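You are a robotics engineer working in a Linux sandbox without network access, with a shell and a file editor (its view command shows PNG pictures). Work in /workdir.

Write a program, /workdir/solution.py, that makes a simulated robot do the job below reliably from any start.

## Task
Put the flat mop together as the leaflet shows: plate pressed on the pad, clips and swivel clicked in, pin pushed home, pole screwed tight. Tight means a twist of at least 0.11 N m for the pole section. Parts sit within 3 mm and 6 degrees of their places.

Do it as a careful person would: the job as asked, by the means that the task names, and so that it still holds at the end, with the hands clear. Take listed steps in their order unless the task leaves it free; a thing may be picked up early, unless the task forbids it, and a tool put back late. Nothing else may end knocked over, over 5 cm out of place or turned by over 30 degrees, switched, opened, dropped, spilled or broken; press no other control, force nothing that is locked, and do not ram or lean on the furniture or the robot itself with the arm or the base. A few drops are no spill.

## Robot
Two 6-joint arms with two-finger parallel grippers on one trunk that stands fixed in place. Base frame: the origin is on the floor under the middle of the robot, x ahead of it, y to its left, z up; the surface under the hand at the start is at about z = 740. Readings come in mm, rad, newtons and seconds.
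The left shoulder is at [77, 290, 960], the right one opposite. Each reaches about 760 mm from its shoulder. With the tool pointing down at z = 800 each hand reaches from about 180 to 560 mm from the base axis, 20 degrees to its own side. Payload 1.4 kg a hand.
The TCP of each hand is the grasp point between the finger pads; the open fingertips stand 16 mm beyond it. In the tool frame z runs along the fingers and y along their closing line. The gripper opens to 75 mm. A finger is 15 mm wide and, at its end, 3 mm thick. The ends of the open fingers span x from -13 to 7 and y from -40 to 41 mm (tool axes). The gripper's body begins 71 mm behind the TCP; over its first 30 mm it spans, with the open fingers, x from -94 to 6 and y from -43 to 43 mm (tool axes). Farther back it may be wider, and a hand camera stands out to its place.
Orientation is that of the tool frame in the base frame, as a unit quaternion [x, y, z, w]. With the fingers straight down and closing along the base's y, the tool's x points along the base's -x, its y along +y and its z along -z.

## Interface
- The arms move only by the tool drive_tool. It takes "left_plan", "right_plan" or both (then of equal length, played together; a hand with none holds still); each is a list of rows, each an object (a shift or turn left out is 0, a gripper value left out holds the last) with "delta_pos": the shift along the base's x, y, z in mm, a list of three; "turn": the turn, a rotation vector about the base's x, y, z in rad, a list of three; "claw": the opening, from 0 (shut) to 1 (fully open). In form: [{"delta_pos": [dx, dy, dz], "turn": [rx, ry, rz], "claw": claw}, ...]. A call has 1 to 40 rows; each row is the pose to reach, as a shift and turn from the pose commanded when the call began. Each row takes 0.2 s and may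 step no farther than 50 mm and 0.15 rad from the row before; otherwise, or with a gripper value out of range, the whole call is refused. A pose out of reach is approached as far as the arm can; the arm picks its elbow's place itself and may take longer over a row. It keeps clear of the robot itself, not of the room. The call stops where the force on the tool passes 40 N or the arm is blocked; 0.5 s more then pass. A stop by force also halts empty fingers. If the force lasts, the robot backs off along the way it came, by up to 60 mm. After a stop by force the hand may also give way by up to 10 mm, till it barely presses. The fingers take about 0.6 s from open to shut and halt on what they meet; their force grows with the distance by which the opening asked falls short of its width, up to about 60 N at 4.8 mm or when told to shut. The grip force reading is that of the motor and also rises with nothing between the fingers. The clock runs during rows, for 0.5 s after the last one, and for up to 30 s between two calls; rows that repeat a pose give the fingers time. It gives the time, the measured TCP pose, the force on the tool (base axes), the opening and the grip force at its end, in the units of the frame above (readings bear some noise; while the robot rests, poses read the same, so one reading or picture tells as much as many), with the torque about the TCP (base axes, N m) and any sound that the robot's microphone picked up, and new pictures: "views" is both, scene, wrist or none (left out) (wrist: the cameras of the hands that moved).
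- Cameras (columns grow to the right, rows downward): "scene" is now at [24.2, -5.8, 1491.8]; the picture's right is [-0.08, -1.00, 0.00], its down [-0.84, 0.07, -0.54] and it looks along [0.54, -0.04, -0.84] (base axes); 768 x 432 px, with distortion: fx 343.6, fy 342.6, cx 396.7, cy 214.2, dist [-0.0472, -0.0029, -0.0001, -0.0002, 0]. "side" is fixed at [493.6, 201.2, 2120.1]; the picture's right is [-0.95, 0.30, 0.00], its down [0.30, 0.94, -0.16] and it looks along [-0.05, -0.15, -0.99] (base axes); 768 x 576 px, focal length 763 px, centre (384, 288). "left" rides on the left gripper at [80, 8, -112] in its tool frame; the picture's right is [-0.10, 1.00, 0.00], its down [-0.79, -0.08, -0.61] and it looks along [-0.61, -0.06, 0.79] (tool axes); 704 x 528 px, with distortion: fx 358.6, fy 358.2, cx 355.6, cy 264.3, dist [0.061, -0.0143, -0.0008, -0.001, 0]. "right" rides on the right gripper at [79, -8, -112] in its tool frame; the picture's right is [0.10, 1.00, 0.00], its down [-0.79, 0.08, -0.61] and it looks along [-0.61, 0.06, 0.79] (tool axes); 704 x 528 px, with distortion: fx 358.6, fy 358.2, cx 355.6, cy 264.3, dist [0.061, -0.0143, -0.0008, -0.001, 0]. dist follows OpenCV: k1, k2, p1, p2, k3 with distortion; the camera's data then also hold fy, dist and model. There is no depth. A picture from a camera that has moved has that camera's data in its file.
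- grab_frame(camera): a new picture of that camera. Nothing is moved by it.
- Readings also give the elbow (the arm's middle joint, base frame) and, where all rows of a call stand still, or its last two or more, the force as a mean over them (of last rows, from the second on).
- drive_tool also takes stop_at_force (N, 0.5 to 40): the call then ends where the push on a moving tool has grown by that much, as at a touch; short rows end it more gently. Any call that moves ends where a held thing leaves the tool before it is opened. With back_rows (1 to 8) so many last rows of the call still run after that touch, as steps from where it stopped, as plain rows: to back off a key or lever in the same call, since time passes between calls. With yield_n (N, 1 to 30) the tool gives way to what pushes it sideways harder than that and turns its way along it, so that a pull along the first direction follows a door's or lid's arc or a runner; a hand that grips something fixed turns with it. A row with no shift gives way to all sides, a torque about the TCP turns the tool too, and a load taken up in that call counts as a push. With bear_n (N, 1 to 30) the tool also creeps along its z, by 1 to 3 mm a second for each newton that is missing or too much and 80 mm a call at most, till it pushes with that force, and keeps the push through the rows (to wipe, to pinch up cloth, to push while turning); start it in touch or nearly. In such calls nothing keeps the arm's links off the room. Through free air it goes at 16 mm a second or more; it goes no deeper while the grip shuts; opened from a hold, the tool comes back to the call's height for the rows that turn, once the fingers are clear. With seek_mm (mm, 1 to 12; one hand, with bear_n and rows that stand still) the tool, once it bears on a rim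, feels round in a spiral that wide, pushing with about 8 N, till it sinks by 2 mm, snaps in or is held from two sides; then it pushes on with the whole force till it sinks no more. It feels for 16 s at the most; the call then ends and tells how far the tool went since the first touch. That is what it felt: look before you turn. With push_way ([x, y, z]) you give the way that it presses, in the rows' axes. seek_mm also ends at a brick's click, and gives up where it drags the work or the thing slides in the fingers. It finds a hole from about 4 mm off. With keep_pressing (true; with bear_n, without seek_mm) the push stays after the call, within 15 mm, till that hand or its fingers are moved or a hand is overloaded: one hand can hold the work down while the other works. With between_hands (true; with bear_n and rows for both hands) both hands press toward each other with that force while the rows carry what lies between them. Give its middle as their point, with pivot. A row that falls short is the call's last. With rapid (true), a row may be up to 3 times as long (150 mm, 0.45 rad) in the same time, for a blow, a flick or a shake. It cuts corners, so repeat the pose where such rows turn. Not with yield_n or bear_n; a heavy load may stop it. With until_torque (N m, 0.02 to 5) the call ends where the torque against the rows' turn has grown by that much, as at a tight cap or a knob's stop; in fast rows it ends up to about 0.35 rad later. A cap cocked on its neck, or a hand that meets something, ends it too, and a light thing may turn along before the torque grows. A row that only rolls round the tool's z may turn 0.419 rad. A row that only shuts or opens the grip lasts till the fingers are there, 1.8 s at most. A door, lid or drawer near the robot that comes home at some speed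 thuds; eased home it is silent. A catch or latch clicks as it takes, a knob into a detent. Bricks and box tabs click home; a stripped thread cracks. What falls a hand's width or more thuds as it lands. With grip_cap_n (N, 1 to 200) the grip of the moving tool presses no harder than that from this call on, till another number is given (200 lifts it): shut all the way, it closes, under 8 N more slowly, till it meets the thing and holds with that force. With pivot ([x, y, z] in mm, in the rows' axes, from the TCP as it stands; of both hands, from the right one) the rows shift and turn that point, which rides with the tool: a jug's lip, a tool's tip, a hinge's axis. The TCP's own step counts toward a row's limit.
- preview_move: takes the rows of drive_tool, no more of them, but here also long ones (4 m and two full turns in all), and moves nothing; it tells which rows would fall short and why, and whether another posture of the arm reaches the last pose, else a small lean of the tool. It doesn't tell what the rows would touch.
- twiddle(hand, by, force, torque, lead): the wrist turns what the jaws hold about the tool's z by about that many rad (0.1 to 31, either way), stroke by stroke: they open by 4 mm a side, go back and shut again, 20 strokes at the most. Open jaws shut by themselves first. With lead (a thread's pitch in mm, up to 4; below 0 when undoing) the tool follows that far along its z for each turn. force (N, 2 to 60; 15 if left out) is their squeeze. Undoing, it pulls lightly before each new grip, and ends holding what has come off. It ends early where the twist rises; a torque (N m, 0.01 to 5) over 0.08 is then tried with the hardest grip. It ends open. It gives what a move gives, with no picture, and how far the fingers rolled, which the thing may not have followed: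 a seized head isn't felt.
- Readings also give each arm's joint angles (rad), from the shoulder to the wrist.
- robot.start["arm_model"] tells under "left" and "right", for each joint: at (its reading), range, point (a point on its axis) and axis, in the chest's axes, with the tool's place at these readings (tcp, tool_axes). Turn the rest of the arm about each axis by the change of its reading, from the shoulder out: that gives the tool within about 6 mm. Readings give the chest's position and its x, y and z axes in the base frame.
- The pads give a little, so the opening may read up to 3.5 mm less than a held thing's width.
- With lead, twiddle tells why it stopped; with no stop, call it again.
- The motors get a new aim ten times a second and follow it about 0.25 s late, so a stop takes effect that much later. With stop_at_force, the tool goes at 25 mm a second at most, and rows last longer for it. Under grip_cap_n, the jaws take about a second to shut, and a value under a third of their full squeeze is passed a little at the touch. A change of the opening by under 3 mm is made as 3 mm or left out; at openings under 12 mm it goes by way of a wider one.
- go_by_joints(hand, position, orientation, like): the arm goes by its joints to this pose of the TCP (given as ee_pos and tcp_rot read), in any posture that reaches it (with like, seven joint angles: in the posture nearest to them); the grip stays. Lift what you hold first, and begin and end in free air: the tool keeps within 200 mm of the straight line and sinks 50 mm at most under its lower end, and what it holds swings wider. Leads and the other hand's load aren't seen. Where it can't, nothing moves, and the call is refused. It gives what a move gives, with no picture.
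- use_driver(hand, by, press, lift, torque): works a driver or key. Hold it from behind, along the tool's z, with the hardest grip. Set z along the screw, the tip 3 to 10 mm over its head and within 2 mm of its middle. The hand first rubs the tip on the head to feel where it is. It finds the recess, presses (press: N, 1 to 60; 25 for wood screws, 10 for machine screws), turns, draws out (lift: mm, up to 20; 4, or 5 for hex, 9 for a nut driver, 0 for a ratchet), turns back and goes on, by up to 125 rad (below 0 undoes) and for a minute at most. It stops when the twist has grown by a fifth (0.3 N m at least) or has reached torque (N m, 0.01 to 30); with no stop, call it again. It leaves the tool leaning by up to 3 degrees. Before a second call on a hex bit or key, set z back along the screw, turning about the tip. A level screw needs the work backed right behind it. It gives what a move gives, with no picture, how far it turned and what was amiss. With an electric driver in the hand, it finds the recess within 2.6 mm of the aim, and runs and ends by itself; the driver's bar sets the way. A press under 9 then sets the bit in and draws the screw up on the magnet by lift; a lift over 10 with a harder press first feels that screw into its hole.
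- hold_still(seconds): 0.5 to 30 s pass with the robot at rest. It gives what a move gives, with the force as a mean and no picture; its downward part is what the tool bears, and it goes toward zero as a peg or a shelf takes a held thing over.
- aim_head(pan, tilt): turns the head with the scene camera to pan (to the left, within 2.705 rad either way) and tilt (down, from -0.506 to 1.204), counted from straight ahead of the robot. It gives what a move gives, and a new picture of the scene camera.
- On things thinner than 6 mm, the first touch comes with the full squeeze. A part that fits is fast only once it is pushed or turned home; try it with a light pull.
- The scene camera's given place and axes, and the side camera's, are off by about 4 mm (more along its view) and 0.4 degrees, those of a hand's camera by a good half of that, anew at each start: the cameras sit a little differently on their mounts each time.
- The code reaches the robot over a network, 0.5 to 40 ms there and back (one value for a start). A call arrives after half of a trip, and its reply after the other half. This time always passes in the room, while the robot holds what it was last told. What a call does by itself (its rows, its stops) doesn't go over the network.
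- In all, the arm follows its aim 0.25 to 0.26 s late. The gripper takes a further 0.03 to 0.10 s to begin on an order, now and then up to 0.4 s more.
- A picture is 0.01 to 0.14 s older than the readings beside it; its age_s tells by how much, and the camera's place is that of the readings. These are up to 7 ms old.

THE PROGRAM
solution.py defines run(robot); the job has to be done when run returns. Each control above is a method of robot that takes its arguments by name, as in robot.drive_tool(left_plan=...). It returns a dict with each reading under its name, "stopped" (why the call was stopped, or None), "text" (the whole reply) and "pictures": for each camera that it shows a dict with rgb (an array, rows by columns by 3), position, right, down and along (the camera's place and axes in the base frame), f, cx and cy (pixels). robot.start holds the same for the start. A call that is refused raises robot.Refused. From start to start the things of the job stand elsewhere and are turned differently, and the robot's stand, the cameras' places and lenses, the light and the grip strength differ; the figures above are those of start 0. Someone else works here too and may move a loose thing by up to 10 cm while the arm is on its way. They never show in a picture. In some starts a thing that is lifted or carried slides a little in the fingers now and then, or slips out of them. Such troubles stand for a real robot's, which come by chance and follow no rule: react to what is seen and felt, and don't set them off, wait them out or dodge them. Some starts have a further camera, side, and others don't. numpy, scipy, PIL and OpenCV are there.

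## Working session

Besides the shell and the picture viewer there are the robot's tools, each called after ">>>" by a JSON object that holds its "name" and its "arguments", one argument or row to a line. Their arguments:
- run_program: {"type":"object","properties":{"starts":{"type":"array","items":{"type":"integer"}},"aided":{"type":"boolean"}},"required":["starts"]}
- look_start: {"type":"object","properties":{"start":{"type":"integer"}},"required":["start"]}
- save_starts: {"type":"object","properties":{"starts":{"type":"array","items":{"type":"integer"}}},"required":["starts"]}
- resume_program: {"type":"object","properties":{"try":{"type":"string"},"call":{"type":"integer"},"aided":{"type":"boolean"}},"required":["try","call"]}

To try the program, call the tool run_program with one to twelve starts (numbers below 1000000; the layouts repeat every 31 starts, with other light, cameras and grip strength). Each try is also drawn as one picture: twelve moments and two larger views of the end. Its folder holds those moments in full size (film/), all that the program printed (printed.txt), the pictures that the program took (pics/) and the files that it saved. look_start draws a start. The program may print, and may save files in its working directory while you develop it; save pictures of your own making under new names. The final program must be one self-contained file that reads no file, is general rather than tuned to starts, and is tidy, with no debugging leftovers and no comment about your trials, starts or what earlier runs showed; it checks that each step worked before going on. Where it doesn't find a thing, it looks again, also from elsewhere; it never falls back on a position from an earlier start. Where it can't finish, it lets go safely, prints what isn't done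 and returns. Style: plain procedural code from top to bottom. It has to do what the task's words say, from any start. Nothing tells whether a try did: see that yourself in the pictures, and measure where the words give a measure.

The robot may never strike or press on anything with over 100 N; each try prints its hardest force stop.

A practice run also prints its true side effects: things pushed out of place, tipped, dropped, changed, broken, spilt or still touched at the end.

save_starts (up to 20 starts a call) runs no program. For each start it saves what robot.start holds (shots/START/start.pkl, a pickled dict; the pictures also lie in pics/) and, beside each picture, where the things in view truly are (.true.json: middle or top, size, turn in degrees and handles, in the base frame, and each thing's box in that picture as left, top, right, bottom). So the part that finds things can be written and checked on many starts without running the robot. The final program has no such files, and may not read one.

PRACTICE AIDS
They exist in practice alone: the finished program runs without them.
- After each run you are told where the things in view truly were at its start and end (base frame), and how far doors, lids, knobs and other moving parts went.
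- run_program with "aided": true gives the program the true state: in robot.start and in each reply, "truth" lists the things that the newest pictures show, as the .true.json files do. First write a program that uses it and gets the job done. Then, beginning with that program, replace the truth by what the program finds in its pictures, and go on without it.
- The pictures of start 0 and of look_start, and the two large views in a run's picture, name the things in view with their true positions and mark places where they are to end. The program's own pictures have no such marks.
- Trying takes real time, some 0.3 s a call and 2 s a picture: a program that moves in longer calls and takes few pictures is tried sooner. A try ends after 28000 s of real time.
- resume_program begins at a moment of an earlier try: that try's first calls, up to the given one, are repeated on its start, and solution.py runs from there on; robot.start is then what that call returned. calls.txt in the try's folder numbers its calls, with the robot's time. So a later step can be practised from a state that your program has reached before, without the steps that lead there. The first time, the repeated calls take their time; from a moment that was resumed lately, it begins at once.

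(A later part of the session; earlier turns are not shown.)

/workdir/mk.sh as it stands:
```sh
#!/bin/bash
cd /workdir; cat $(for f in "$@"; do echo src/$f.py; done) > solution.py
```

```bash
cd /workdir; wc -l src/*.py; cat b.sh; cat p.sh; cat ed.py; ls runs 2>/dev/null | tail -5; ls | head -80
```

```text
   213 src/a_kin.py
   106 src/b_parts.py
    86 src/b_shapes.py
   222 src/c_plan.py
   193 src/d_vision.py
    40 src/e1.py
    43 src/e2.py
    32 src/e3.py
    35 src/e4.py
    26 src/e5.py
    43 src/e6.py
    33 src/e7.py
    70 src/e8.py
    32 src/e9.py
   249 src/e_robot.py
   211 src/f_see.py
   295 src/g_find.py
   183 src/h_grasp.py
   199 src/i_handle.py
   567 src/j_steps.py
    11 src/m1.py
   140 src/old_kin.py
    99 src/x_dev.py
    21 src/x_dog.py
    71 src/x_log.py
  3220 total
#!/bin/bash
cd /workdir; ./mk.sh a_kin b_shapes b_parts c_plan d_vision e_robot f_see g_find h_grasp i_handle j_steps x_dog x_log "$@"; python3 -m py_compile solution.py && python3 -m pyflakes solution.py 2>/dev/null | head
#!/bin/bash
# p.sh RUN START [from-pattern] : compact printed log
f=$(ls -d /workdir/runs/$(printf %03d $((10#$1)))_start$2)/printed.txt
sed -n "/${3:-.}/,\$p" $f | grep -v -e calibrate -e '^ *$' -e 'stops so far.: [^}]*}$' -e 'survey \[\]' -e '\] x \[' | sed -e 's/array//g' -e 's/  */ /g' -e 's/\.0\([], ]\)/\1/g' | cut -c1-${W:-210}
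def sub(f,a,b,cnt=1):
    s=open(f'/workdir/src/{f}.py').read(); assert a in s,(f,a); open(f'/workdir/src/{f}.py','w').write(s.replace(a,b) if cnt==0 else s.replace(a,b,cnt))
def span(f,a,b,new):
    s=open(f'/workdir/src/{f}.py').read(); i=s.index(a); j=s.index(b,i+1) if b else len(s); open(f'/workdir/src/{f}.py','w').write(s[:i]+new+s[j:])
034_start7
035_start1
035_start12
035_start13
035_start7
__pycache__
b.sh
c1.py
c2.py
cal_0.pkl
cal_12.pkl
cal_5.pkl
cal_7.pkl
chk.py
dev.py
ed.py
ed1.py
ed2.py
ed3.py
ed4.py
ed5.py
ed6.py
ed7.py
ed8.py
ed9.py
g1.pkl
g1.py
g2.pkl
g2.py
g3.py
g4.pkl
g4.py
g5.py
geo.py
k1.py
k2.py
k3.py
k4.py
lg.py
mk.sh
mock.py
mont.py
p.sh
pics
res.py
runs
s1.py
shots
solution.py
src
src_bak1
start0
t1.py
t10.py
t11.py
t12.py
t13.py
t14.py
t15.py
t16.py
t17.py
t18.py
t19.py
t2.py
t20.py
t21.py
t22.py
t23.py
t24.py
t25.py
t26.py
t27.py
t3.py
t30.py
t31.py
t32.py
t4.py
t5.py
t6.py
t7.py
t8.py
t9.py
tab.py
u1.py
u2.py
```

```bash
cd /workdir; cat src/j_steps.py
```

```text
# ---------------------------------------------------------------- putting a held part into its seat

FORK_SEAT = pose(None, (0, 0, 3.5))
SEATS = {"clip": [pose(None, (s * SLOT_AT, 0, PLATE_TOP - 7.3)) for s in (1, -1)], "fork": [FORK_SEAT],
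         "socket": [shifted(FORK_SEAT, (HOLE_AT - 14) * UP)],
         "pin": [pose(spin(2, a)) @ pose(None, (0, -13, 3.5 + HOLE_AT)) for a in (0, math.pi)],
         "pole": [shifted(FORK_SEAT, (HOLE_AT + 70 - STUB) * UP)]}

# For each kind of part, in mm: how deep its seat is, how well it has to be lined up, how far past the rim the first
# and the second push are aimed, and how much may then be left to go and how far it may be off the seat's line.
ENTRIES = {"plate": (0, 0.55, 5, 0, 5.0, 9.0), "clip": (8, 0.6, 9, 0, 5.5, 2.2), "fork": (20.5, 0.6, 9, 22, 16.0, 2.2),
           "socket": (26, 0.6, 9, 29, 2.0, 1.6), "pin": (32, 0.8, 6, 0, 32.8, 1.4), "pole": (26, 1.2, 10, 20, 17.0, 4.5)}
GAP = 4.5


def watch(hand, point, name, toward, distance, slope, room=22):
    """Bring the other hand's camera to see a point where this hand works. Tells whether it could."""
    S["busy"] = {hand}
    for _ in range(2):
        q, _ = viewpoint(OTHER[hand], point, name, distance, slope=slope, room=room, toward=toward)
        if q is not None:
            travel(OTHER[hand], q, 75.0)
            S["busy"].add(OTHER[hand])
            return True
    park(OTHER[hand])
    return False


def onlooker_view(hand):
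    """The other hand's view of the mop, brought into line with where the mop is thought to be."""
    view = dict(hand_view(OTHER[hand]), loose=belief(5, 1.2))
    fit([view], [body(mop_pieces(), S["at"]["plate"], belief(0.1, 0.01))], surroundings("plate", *S["seat"]), (24, 16, 10, 7, 5))
    return view


def sight_seat(hand, seat, earlier=(), strict=True):
    """Measure the held part against the mop, with the other hand's camera too if that is near. Gives the part's goal."""
    views, name = [hand_view(hand), *earlier], S["load"][hand][0]
    if OTHER[hand] in S["busy"]:
        views.append(onlooker_view(hand))
    mop = body(mop_pieces(), S["at"]["plate"], belief((2.5, 2.5, 2), (0.4, 0.4, 0.7)))
    held, mop = fit(views, [held_body(hand), mop], surroundings(name, "plate", *S["seat"]), (14, 10, 7, 5, 3, 2, 2))
    note('seat', name, round(held['score'], 2), round(mop['score'], 2), D(twist(inv(mop['T'] @ seat) @ held['T'], np.eye(4))), truly('plate', kind_of(name).replace('pole', 'section')))
    if strict and (mop["score"] < 0.3 or held["score"] < 0.25):
        raise Trouble(f"the {kind_of(name)} or the mop isn't where it should be")
    note_grip(hand, held["T"])
    if mop["score"] > 0.3:
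        put("plate", mop["T"])
    return S["at"]["plate"] @ seat


def short_of(name, goal):
    """How far a part still has to go into its seat, and how far it is off that line."""
    off, way = goal[:3, 3] - S["at"][name][:3, 3], way_in(name, goal)
    return off @ way, np.linalg.norm(off - (off @ way) * way)


def insert(hand, seat, goal, aim=sight_seat, check=sight_seat):
    """Bring the held part into its seat without force: measure, run up to the rim till it arrives in line, then go on."""
    name, bias, strokes = S["load"][hand][0], np.zeros(6), 0
    depth, tolerance, first, second, most_left, most_aside = ENTRIES[kind_of(name)]
    way = way_in(name, goal)
    for number in range(12):
        come_in(hand, tool_for(hand, shifted(goal, -(depth + 10) * way)), way, 0, bias)
        check_grip(hand)
        goal = aim(hand, seat)
        target = shifted(goal, np.cross(way, S["rng"].normal(0, min(0.9, 0.25 * number), 3)))
        T = tool_for(hand, shifted(target, -(depth + GAP) * way))
        for k in range(10):
            lack = come_in(hand, T, way, 0, bias)
            note('stroke', k, (S['at'][name] - target)[:3, 3])
            if short_of(name, target)[1] < tolerance + 0.08 * k:
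                break
            strokes += 1
            bias = bias + lack / min(strokes + 0.5, 3)
        for start, beyond in ((0, GAP + first), (GAP + first, GAP + second))[:1 + (second > 0)]:
            come_in(hand, T, way, beyond, bias, start)
            note('went on', (S['at'][name] - target)[:3, 3])
            goal = check(hand, seat) if check else goal
            left, aside = short_of(name, goal)
            if left > depth - 2.5:
                break
        note('insert', name, number, round(left, 1), round(aside, 1), S['force'][hand])
        if left < most_left and aside < most_aside:
            return goal
    raise Trouble(f"the {kind_of(name)} doesn't go into its place")


def bring(name, seats, short=0.0):
    """Fetch a part and carry it to before one of its seats, wherever the mop then lies. Gives the hand and the seat."""
    inspect("plate")
    seats, depth = [T for seat in seats for T in twins(name, seat)], ENTRIES[kind_of(name)][0]

    def goals():
        return [shifted(T, -short * way_in(name, T)) for T in S["at"]["plate"] @ seats]

    hand, goal = fetch(name, goals, depth + 30 - short)
    seat = seats[np.abs(np.array(goals()) - goal).sum((1, 2)).argmin()]
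    for _ in range(3):
        goal = S["at"]["plate"] @ seat
        carry(hand, shifted(goal, -(depth + 20) * way_in(name, goal)))
        if name == "pole" and watch(hand, apply(goal, 35 * UP), name, SIDE[hand] * EY, (200, 260), (25, 45), 35):
            found = spot_plate(hand_view(OTHER[hand]))
        else:
            found = spot_plate(hand_view(hand))
        put(name, tool(hand) @ S["load"][hand][1])
        if found and np.linalg.norm((S["at"]["plate"] @ seat - goal)[:3, 3]) < 8:
            return hand, seat
    raise Trouble("the mop isn't where it was seen")


def leave_in(hand, seat):
    """Let go of a part that now sits on the mop."""
    S["seat"][S["load"][hand][0]] = seat
    settle_mop(2, 0.5)
    let_go(hand)


def look_in_seat(name, point):
    """Measure from two sides how a part sits on the mop. Gives its twist off its seat in the plate's axes, or None."""
    seat, lines, views = S["seat"][name], [], []
    for _ in range(3):
        view = len(views) < 2 and close_view(name, apply(S["at"]["plate"] @ seat, point), (170, 230), (22, 45), lines)
        result = view and spot_plate(view)
        if result:
            views.append(dict(view, T=inv(result["T"]) @ view["T"]))
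    if not views:
        raise Trouble("the mop isn't where it was seen")
    plate = S["at"]["plate"]
    views = [dict(view, T=plate @ view["T"], loose=belief(1, 0.2)) for view in views]
    bodies = [body([(form_of(name), np.eye(4))], plate @ seat, belief(5, 4)), body(mop_pieces(name), plate, belief(0.1, 0.02))]
    part = fit(views, bodies, surroundings("plate", *S["seat"]), (14, 10, 7, 5, 3, 2, 2))[0]
    note('in seat', name, len(views), round(part['score'], 2), round(part['count']), D(twist(inv(plate) @ part['T'], seat)), truly('plate', kind_of(name).replace('pole', 'section')))
    return twist(inv(plate) @ part["T"], seat) if part["score"] > 0.35 else None


def unseat(name, steps):
    """A part has turned out not to be in its seat: it is a loose thing again, and these steps are to be done anew."""
    del S["seat"][name]
    S["upset"].add(name)
    S["done"] -= set(steps)
    raise Trouble(f"the {kind_of(name)} isn't in its place")


# ---------------------------------------------------------------- the steps of the leaflet


def prepare():
    """Find the table and the things on it, and learn the arms' errors."""
    for pan in (0.0, 0.5, -0.5):
        call("aim_head", pan=pan, tilt=1.0)
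        view = head_view()
        if not pan:
            find_table(view)
        matches = survey(view, [name for name in THINGS if name not in S["at"]])
        note('survey', {name: round(m, 2) for name, m in matches.items()})
        if "plate" in S["at"]:
            break
    else:
        hunt("plate")
    if pan:
        call("aim_head", pan=0.0, tilt=1.0)
    plate_may_have_moved(2.0, 0.5)
    for hand in HANDS:
        calibrate(hand)
    for name in PARTS:
        if name not in S["at"]:
            hunt(name)


def clear_off(name, room):
    """Move the small parts aside that lie on the plate or the pad or right beside it."""
    for part in SMALL_PARTS:
        points = apply(inv(S["at"][name]), apply(S["at"][part], form_of(part)["core"]))
        if (np.abs(points[:, :2]) < np.add(corners_of(name).max(0)[:2], room)).all(1).any():
            move_aside(part)


def side_view(hand):
    if OTHER[hand] in S["busy"]:
        return dict(hand_view(OTHER[hand]), loose=belief(4, 0.6))
    return dict(head_view(), loose=belief(8, 0.5))


def sight_pad(hand, seat):
    """Measure the held plate against the pad. Gives the plate's goal."""
    pad = body([(FORMS["pad"], np.eye(4))], S["at"]["pad"], belief((4, 4, 1.5), (0.3, 0.3, 1.5)))
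    plate, pad = fit([hand_view(hand), side_view(hand)], [held_body(hand), pad], surroundings("plate", "pad"), (16, 12, 9, 7, 5, 3, 2, 2))
    note('pad', round(plate['score'], 2), round(pad['score'], 2), round(pad['count']), D(twist(plate['T'], pad['T'] @ seat)), truly('pad', 'plate'))
    if pad["score"] < 0.35 or plate["score"] < 0.35:
        raise Trouble("the pad isn't where it was seen")
    note_grip(hand, plate["T"])
    put("pad", pad["T"])
    return pad["T"] @ seat


def pad_hangs_on(hand, seat):
    """Tell whether the pad has come up with the lifted plate."""
    view = side_view(hand)
    plate = fit([view], [held_body(hand)], surroundings("plate", "pad"), (16, 12, 9, 7, 5, 3, 2, 2))[0]["T"]
    fixed = dict(view, loose=belief(0.5, 0.05))
    left, hanging = (fit_one(fixed.copy(), FORMS["pad"], T, belief(2, 0.4), [(FORMS["plate"], plate)], (6, 4, 3, 2))
                     for T in (S["at"]["pad"], plate @ inv(seat)))
    note('lifted', round(left['score'], 2), round(left['count']), round(hanging['score'], 2), round(hanging['count']), truly('pad', 'plate'))
    return hanging["score"] > left["score"]


def lay_plate():
    clear_off("plate", 8)
    clear_off("pad", 12)
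    inspect("pad")
    pressed = np.linalg.norm((S["at"]["plate"] - S["at"]["pad"])[:2, 3]) < 12
    hand, goal = fetch("plate", lambda: twins("plate", shifted(level(S["at"]["pad"], TABLE), PAD_TOP * UP)))
    seat = inv(level(S["at"]["pad"], TABLE)) @ goal
    carry(hand, shifted(goal, 30 * UP))
    end = goal[:3, 0] * np.sign(goal[1, 0] * SIDE[OTHER[hand]])
    watch(hand, goal[:3, 3] + 125 * end, "plate", 0.7 * EX - end, (220, 300), (35, 55), 30)
    for force in (26, 32, 36, 36, None):
        if pressed and pad_hangs_on(hand, seat):
            S["seat"]["pad"] = inv(seat)
            put("plate", S["at"]["plate"])
            return
        if force:
            insert(hand, seat, sight_pad(hand, seat), sight_pad, None)
            T = tool(hand)
            slide(hand, shifted(T, 28 * UP), free=False); pad_hangs_on(hand, seat); come_in(hand, T, -UP, 4) #DEV
            pressed = press((hand, T, -force * UP), ramp=6)
            press((hand, T, 0 * UP), ramp=8)
            slide(hand, shifted(T, 28 * UP), free=False)
            check_grip(hand)
    raise Trouble("the pad doesn't stick to the plate")


def bench_cost(places):
    """How awkward it is for the later steps to have the mop lie at these places."""
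    turn = wrap(np.arctan2(places[:, 1, 0], places[:, 0, 0]) - heading(BENCH), math.pi)
    return (np.linalg.norm((places[:, :2, 3] - BENCH[:2, 3]) / (40, 55), axis=1) ** 2 + (turn / 0.2) ** 2
            + 0.6 * mop_room_cost(places, ("plate", "pad")))


def move_to_bench():
    """Set the mop down where both hands can work on it."""
    hand = holder_of("plate")
    if hand is None:
        inspect("plate")
        if plate_lies_flat() and bench_cost(S["at"]["plate"][None])[0] < 4:
            return
        hand, _ = fetch("plate", lambda: twins("plate", BENCH))
    places = np.array([pose(spin(2, a + half) @ BENCH[:3, :3], BENCH[:3, 3] + (x, y, 0)) for x in range(-75, 121, 15)
                       for y in range(-140, 101, 20) for a in (-0.3, -0.15, 0, 0.15, 0.3, 0.45) for half in (0, math.pi)])
    cost = bench_cost(places) + 0.2 * np.abs(wrap(np.arctan2(places[:, 1, 0], places[:, 0, 0]) - heading(S["at"]["plate"])))
    T = tool_for(hand, places)
    for poses in (T, shifted(T, 25 * UP), shifted(T, -STANDOFF * T[:, :3, 2])):
        cost[~joints_for(hand, poses, 0.07)[1]] = np.inf
    note('bench', places[cost.argmin()][:3, 3], np.degrees(heading(places[cost.argmin()])), cost.min())
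    set_down(hand, places[cost.argmin()] if np.isfinite(cost.min()) else level(S["at"]["plate"], plate_height()))


def clicked():
    heard = re.findall("snap|click|pop", " ".join(S["sounds"]))
    return bool(heard) and heard[-1] != "pop"


def click_in(name):
    """Push a clip or the fork into its seat, harder and harder and at last rocking it, till it clicks."""
    taken = [seat[:3, 3] for seat in S["seat"].values()]
    hand, seat = bring(name, [T for T in SEATS[kind_of(name)] if all(np.linalg.norm(T[:3, 3] - p) > 1 for p in taken)])
    S["sounds"].clear()
    insert(hand, seat, S["at"]["plate"] @ seat)
    T = tool(hand)
    for force, rock in ((6, 0), (11, 0), (15, 0), (19, 0), (24, 0), (29, 0), (29, 0.2), (29, -0.2), (34, 0)):
        if not clicked():
            press((hand, T, -force * UP, rock * T[:3, 1]))
            note('press', force, S['force'][hand], S['sounds'])
    press((hand, T, -2 * UP), ramp=6)
    if not clicked():
        raise Trouble(f"the {kind_of(name)} doesn't click")
    leave_in(hand, seat)
    if not clicked():
        unseat(name, ())


def set_socket():
    hand, seat = bring("socket", SEATS["socket"])
    insert(hand, seat, S["at"]["plate"] @ seat)
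    leave_in(hand, seat)
    check_socket()


def check_socket():
    off = look_in_seat("socket", 45 * UP)
    if off is None or np.linalg.norm(off[:3]) > 2.5 or np.linalg.norm(off[3:5]) > 0.1:
        unseat("socket", ("socket set in the fork",))


def shows(hand, T, point):
    """Whether a hand's camera has a point in sight past its shut fingers, for an array of tool poses, and the sight lines."""
    camera = T @ S["mount"][hand]
    seen = (inv(camera) @ np.r_[point, 1])[:, :3]
    across, down = seen[:, 0] / np.maximum(seen[:, 2], 1), seen[:, 1] / np.maximum(seen[:, 2], 1)
    free = (np.abs(across) < 0.75) & (np.abs(down) < 0.55) & ((down < -0.15) | (np.abs(across) > 0.25 + 0.3 * down))
    return free, (point - camera[:, :3, 3]) / np.linalg.norm(seen, axis=1)[:, None]


HOLD, BRACE = 30.0, 13.0


def hold_down(hand, sweep, point, way):
    """Set shut fingers on the plate where they can hold it against a push and see a point, clear of the other arm's commands."""
    rng, n, plate, force = S["rng"], 20000, S["at"]["plate"], -HOLD * UP - BRACE * way
    along = rng.uniform(35, 112, n)
    tips = apply(plate, np.column_stack([along * np.sign(plate[1, 0] * SIDE[hand]), rng.uniform(-28, 28, n), np.full(n, PLATE_TOP)]))
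    R = spin(2, rng.uniform(-math.pi, math.pi, n)) @ spin(1, rng.uniform(0.1, 0.85, n)) @ spin(2, rng.uniform(-math.pi, math.pi, n)) @ TOOL_DOWN
    T = pose(R, tips - R @ (1, 0, 15) + UP * (5.6 * np.abs(R[:, 2, :1]) + 2.8 * np.abs(R[:, 2, 1:2])))
    q, ok = joints_for(hand, T, 0.1)
    above, ok_above = joints_for(hand, shifted(T, 25 * UP), 0.05)
    T, q, above, along = (a[ok & ok_above] for a in (T, q, above, along))
    in_view, sight = shows(hand, T, point)
    share = bearable(hand, q, force)
    leant = q + share[:, None] * (tip_slopes(hand, q) @ force) / STIFFNESS / 1000
    holding = share * (0.58 * HOLD + BRACE) * (1 - along / 175)
    cost = -np.minimum(holding, 20) + 6 * ~in_view + 12 * np.maximum(0, 0.1 - sight @ way) + 4 * (sight @ way) ** 2
    best = np.argsort(cost)[:3000]
    for postures, theirs in itertools.product((leant, q, above), sweep):
        if len(best):
            best = best[arm_gaps(hand, *arm_balls(hand, postures[best], hand_balls(hand, 0.0)), theirs) > 10][:600]
    for postures, skip, least in ((q, ("plate",), 10), (above, (), 10), (q, (), -2)):
        if len(best):
            best = best[clearance(hand, postures[best], 0.0, skip=skip, alone=True) > least]
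    if not len(best):
        raise Trouble("no room to hold the mop down")
    note('hold', holding[best[0]], in_view[best[0]], sight[best[0]] @ way, along[best[0]], np.degrees(q[best[0]]).round())
    S["busy"].update(HANDS)
    set_grip(hand, 0.0)
    travel(hand, above[best[0]])
    come_in(hand, T[best[0]], -UP, 5.0)
    rest = tool(hand)
    press((hand, rest, -10 * UP))
    return rest


def start_pin():
    """Push the pin about halfway in while the other hand holds the mop."""
    hand, seat = bring("pin", SEATS["pin"], 12)
    goal, other = sight_seat(hand, seat), OTHER[hand]
    way = way_in("pin", goal)
    sweep = [leaning(hand, tool_for(hand, shifted(goal, -left * way)), force * way) for left, force in ((60, 0), (30, 0), (14, 0), (22, 20))]
    rest = hold_down(other, sweep, goal[:3, 3] - 5 * way, way)
    try:
        for _ in range(3):
            goal = insert(hand, seat, goal)
            for force in range(4, 26, 2):
                left, aside = short_of("pin", goal)
                if left < 17 or aside > 3 or not press((hand, tool_for(hand, shifted(goal, -left * way)), force * way),
                                                       (other, rest, -min(HOLD, 10 + 2 * force) * UP - min(BRACE, 0.7 * force) * way)):
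                    break
                goal = sight_seat(hand, seat, strict=False)
                note('press', force, S['force'][hand], S['force'][other])
            press((hand, tool_for(hand, shifted(goal, -short_of("pin", goal)[0] * way)), way), (other, rest, -10 * UP), ramp=8)
            left, aside = short_of("pin", sight_seat(hand, seat, strict=False))
            if left < 22 and aside < 3:
                break
        else:
            raise Trouble("the pin doesn't go in")
    except Trouble:
        slide(hand, shifted(tool(hand), -25 * way), free=False)
        raise
    leave_in(hand, seat @ pose(None, (0, -left, 0)))
    press((other, rest, 0 * UP), ramp=6)
    slide(other, shifted(tool(other), 35 * UP), free=False)
    park(other)


def squeeze_pose(seat, left):
    """A hand and a tool pose (in the plate's frame) whose fingers close on the pin's head and, beside its hole, on the fork."""
    way, choices = (S["at"]["plate"] @ seat)[:3, 1], []
    for hand, slant, flip in itertools.product(HANDS, np.radians(np.r_[-56:-15:4, 16:57:4]), (0, math.pi)):
        R = spin(1, slant) @ spin(2, flip) @ TOOL_DOWN
        local = pose(seat[:3, :3] @ R, apply(seat, (0, (5 - left) / 2, 0) - R @ (1, 0, 15 + 6.3)))
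        T = S["at"]["plate"] @ local
        q, ok = joints_for(hand, np.array([T, shifted(T, -STANDOFF * T[:3, 2]), shifted(T, left / 2 * way)]), 0.05)
        if ok.all() and min(clearance(hand, q[:2], min(75, 58 + left), alone=True).min(),
                            clearance(hand, q[2], 47.0, skip=("pin", "fork"), alone=True)[0]) > 0.5:
            margin = np.minimum(q[0] - Q_LOW, Q_HIGH - q[0])
            choices.append((2 * np.exp(-margin / 0.15).sum() + 4 * abs(abs(slant) - 0.65) + 0.5 * S["rng"].random(), hand, local))
    if not choices:
        raise Trouble("no room to push the pin home")
    return min(choices, key=lambda choice: choice[0])[1:]


def pin_seat():
    """The pin's seat on the side where it sticks, and how far it is from home."""
    seat = min(SEATS["pin"], key=lambda T: np.linalg.norm((T - S["seat"]["pin"])[:3, 3]))
    return seat, -(inv(seat) @ S["seat"]["pin"])[1, 3]


def measure_pin():
    off = look_in_seat("pin", -12 * EY)
    if off is None:
        unseat("pin", ("pin started",))
    seat = pin_seat()[0]
    S["seat"]["pin"] = shifted(S["seat"]["pin"], seat[:3, 1] * (off[:3] @ seat[:3, 1]))
    put("plate", S["at"]["plate"])


def squeeze_pin():
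    """Push the pin home by closing the fingers on its head and the fork's far cheek."""
    measure_pin()
    seat, left = pin_seat()
    hand, local = squeeze_pose(seat, left)
    if not approach(hand, "plate", local, min(75, 58 + left)):
        raise Trouble("the mop isn't where it was seen")
    for cap in (14, 22, 30, 42):
        set_grip(hand, 0.0, grip_cap_n=cap)
        note('cap', cap, S['opening'][hand], S['sounds'])
    width = S["opening"][hand]
    if width > 44:
        S["seat"]["pin"] = shifted(S["seat"]["pin"], seat[:3, 1] * (left - max(0, width - 46.8)))
    set_grip(hand, min(75, max(62, width + 12)), grip_cap_n=200)
    slide(hand, shifted(tool(hand), -STANDOFF * tool(hand)[:3, 2]))
    settle_mop(6, 1)
    measure_pin()
    if not 44 < width < 47.8 or pin_seat()[1] > 2:
        raise Trouble("the pin isn't home")


def sight_pole(hand, seat):
    """Measure the pole's end against the socket, with the other hand's camera from two sides."""
    views = []
    for toward in (SIDE[hand] * EY, EX):
        if watch(hand, apply(S["at"]["plate"] @ seat, 35 * UP), "pole", toward, (150, 200), (20, 35), 35):
            views.append(onlooker_view(hand))
    return sight_seat(hand, seat, views[:1])


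def start_pole():
    """Stand the pole in the socket, on its thread; the hand keeps hold of it."""
    hand, seat = bring("pole", SEATS["pole"])
    goal = insert(hand, seat, sight_pole(hand, seat), sight_pole)
    S["seat"]["pole"], S["load"][hand], S["screwing"] = shifted(seat, short_of("pole", goal)[0] * UP), None, hand
    park(OTHER[hand])


def arc(hand, T, point, angle):
    """The postures in which the tool goes round a point by an angle, as far as it can."""
    q, ok = joints_for(hand, orbit(T, point, np.linspace(0, angle, math.ceil(abs(angle) / 0.06) + 1)), 0.06)
    return q[:np.cumprod(ok).sum()]


def swing(hand, path, force):
    rows = led(hand, path) + [give(hand, q, force) for q in path]
    send({hand: (np.vstack([timed(hand, rows[:1], 20.0), rows[1:], rows[-1]]), None)})


def mop_from_above(T):
    """Where the head's camera has the mop, starting from a pose."""
    return fit([head_view()], [body(mop_pieces("pole"), T, belief((8, 8, 3), (0.5, 0.5, 5)))], surroundings("plate", *S["seat"]), (5, 5, 5, 4, 3, 2, 2))[0]["T"]


def grasp_pole():
    """Take hold of the pole where it stands in the socket. Gives the hand."""
    inspect("plate")
    costs = goal_costs("pole", [S["at"]["pole"]], 10)
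    hand = min(HANDS, key=lambda hand: costs[hand][0].min())
    if not np.isfinite(costs[hand][0].min()) or not approach(hand, "pole", GRASPS["pole"]["T"][costs[hand][0].argmin()], 56.0):
        raise Trouble("the pole can't be taken where it stands")
    set_grip(hand, 0.0)
    return hand


def screw_pole():
    """Turn the pole stroke by stroke, a little at a time, till the twist rises or the mop turns along."""
    hand = S.pop("screwing", None) or grasp_pole()
    T, point = tool(hand), apply(S["at"]["plate"], SEATS["pole"][0][:3, 3])
    T = shifted(T, (point - apply(T, 7 * UP)) * (1, 1, 0))
    seen, free, tight = mop_from_above(S["at"]["plate"]), {}, False
    for stroke in range(16):
        path = arc(hand, T, point, 2.3)
        if len(path) < 10:
            raise Trouble("no room to turn the pole")
        for k in range(1, len(path), 3):
            swing(hand, path[k:k + 3], -3 * UP)
            twisting = S["torque"][hand][2]
            note('turn', stroke, k, twisting, S['force'][hand], round(tool(hand)[2, 3], 1), S['sounds'])
            tight = twisting - free.get(k, 0.05) > TIGHT
            if tight:
                break
            free[k] = min(twisting, 0.1)
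        press((hand, tool(hand), 0 * UP))
        set_grip(hand, 56.0)
        now = mop_from_above(seen)
        moved, seen = twist(now, seen) * (1, 1, 0, 0, 0, 1), now
        note('stroke', stroke, D(moved), truly('section', 'socket', 'plate'))
        put("plate", nudged(S["at"]["plate"], moved))
        if tight or moved[5] < -0.1:
            break
        T, point = shifted(T, moved[:3]), point + moved[:3]
        swing(hand, arc(hand, T, point, 2.3)[::-2], 0 * UP)
        come_in(hand, T, T[:3, 2])
        set_grip(hand, 0.0)
        if not 22 < S["opening"][hand] < 31:
            raise Trouble("the fingers have missed the pole")
    else:
        raise Trouble("the pole doesn't get tight")
    slide(hand, shifted(tool(hand), -60 * tool(hand)[:3, 2]))
    S["seat"]["pole"] = shifted(S["seat"]["pole"], UP * (SEATS["pole"][0] - S["seat"]["pole"])[2, 3])
    settle_mop(5, 2)
    off = look_in_seat("pole", 35 * UP)
    if off is None:
        unseat("pole", ("pole stood in the socket",))
    if off[2] > 2.5:
        raise Trouble("the pole isn't screwed home")


TIGHT = 0.17
STEPS = {"things found": prepare, "plate pressed on the pad": lay_plate, "mop laid ready": move_to_bench,
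         "first clip clicked in": lambda: click_in("clip1"), "second clip clicked in": lambda: click_in("clip2"),
         "fork clicked in": lambda: click_in("fork"), "socket set in the fork": set_socket, "pin started": start_pin,
         "pin pushed home": squeeze_pin, "pole stood in the socket": start_pole, "pole screwed tight": screw_pole}


def withdraw():
    """Get both hands out of the work, with nothing left in them, and park them."""
    S["busy"].clear()
    S.pop("screwing", None)
    for hand in sorted(HANDS, key=lambda hand: S["load"][hand] is not None):
        back_off(hand)
    for hand in HANDS:
        park(hand)


def recover():
    withdraw()
    if "things found" in S["done"]:
        look_round()
    if "socket" in S["seat"] and "pin" not in S["seat"]:
        check_socket()


def run(robot):
    begin(robot)
    clear_the_view()
    failures, troubled = dict.fromkeys(STEPS, 0), False
    for _ in range(50):
        step = next((step for step in STEPS if step not in S["done"]), None)
        if step is None or failures[step] >= 8:
            break
        try:
            if troubled:
                recover()
            troubled = False
            note('STEP', step)
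            STEPS[step]()
            S["done"].add(step)
            S["busy"].clear()
        except Trouble as trouble:
            note('TROUBLE', trouble)
            failures[step] += 1
            troubled = True
    try:
        withdraw()
    except Trouble as trouble:
        print("The hands could not be taken clear:", trouble)
    missing = [step for step in STEPS if step not in S["done"]]
    print("Not done: " + ", ".join(missing) if missing else "The mop is put together.")
```

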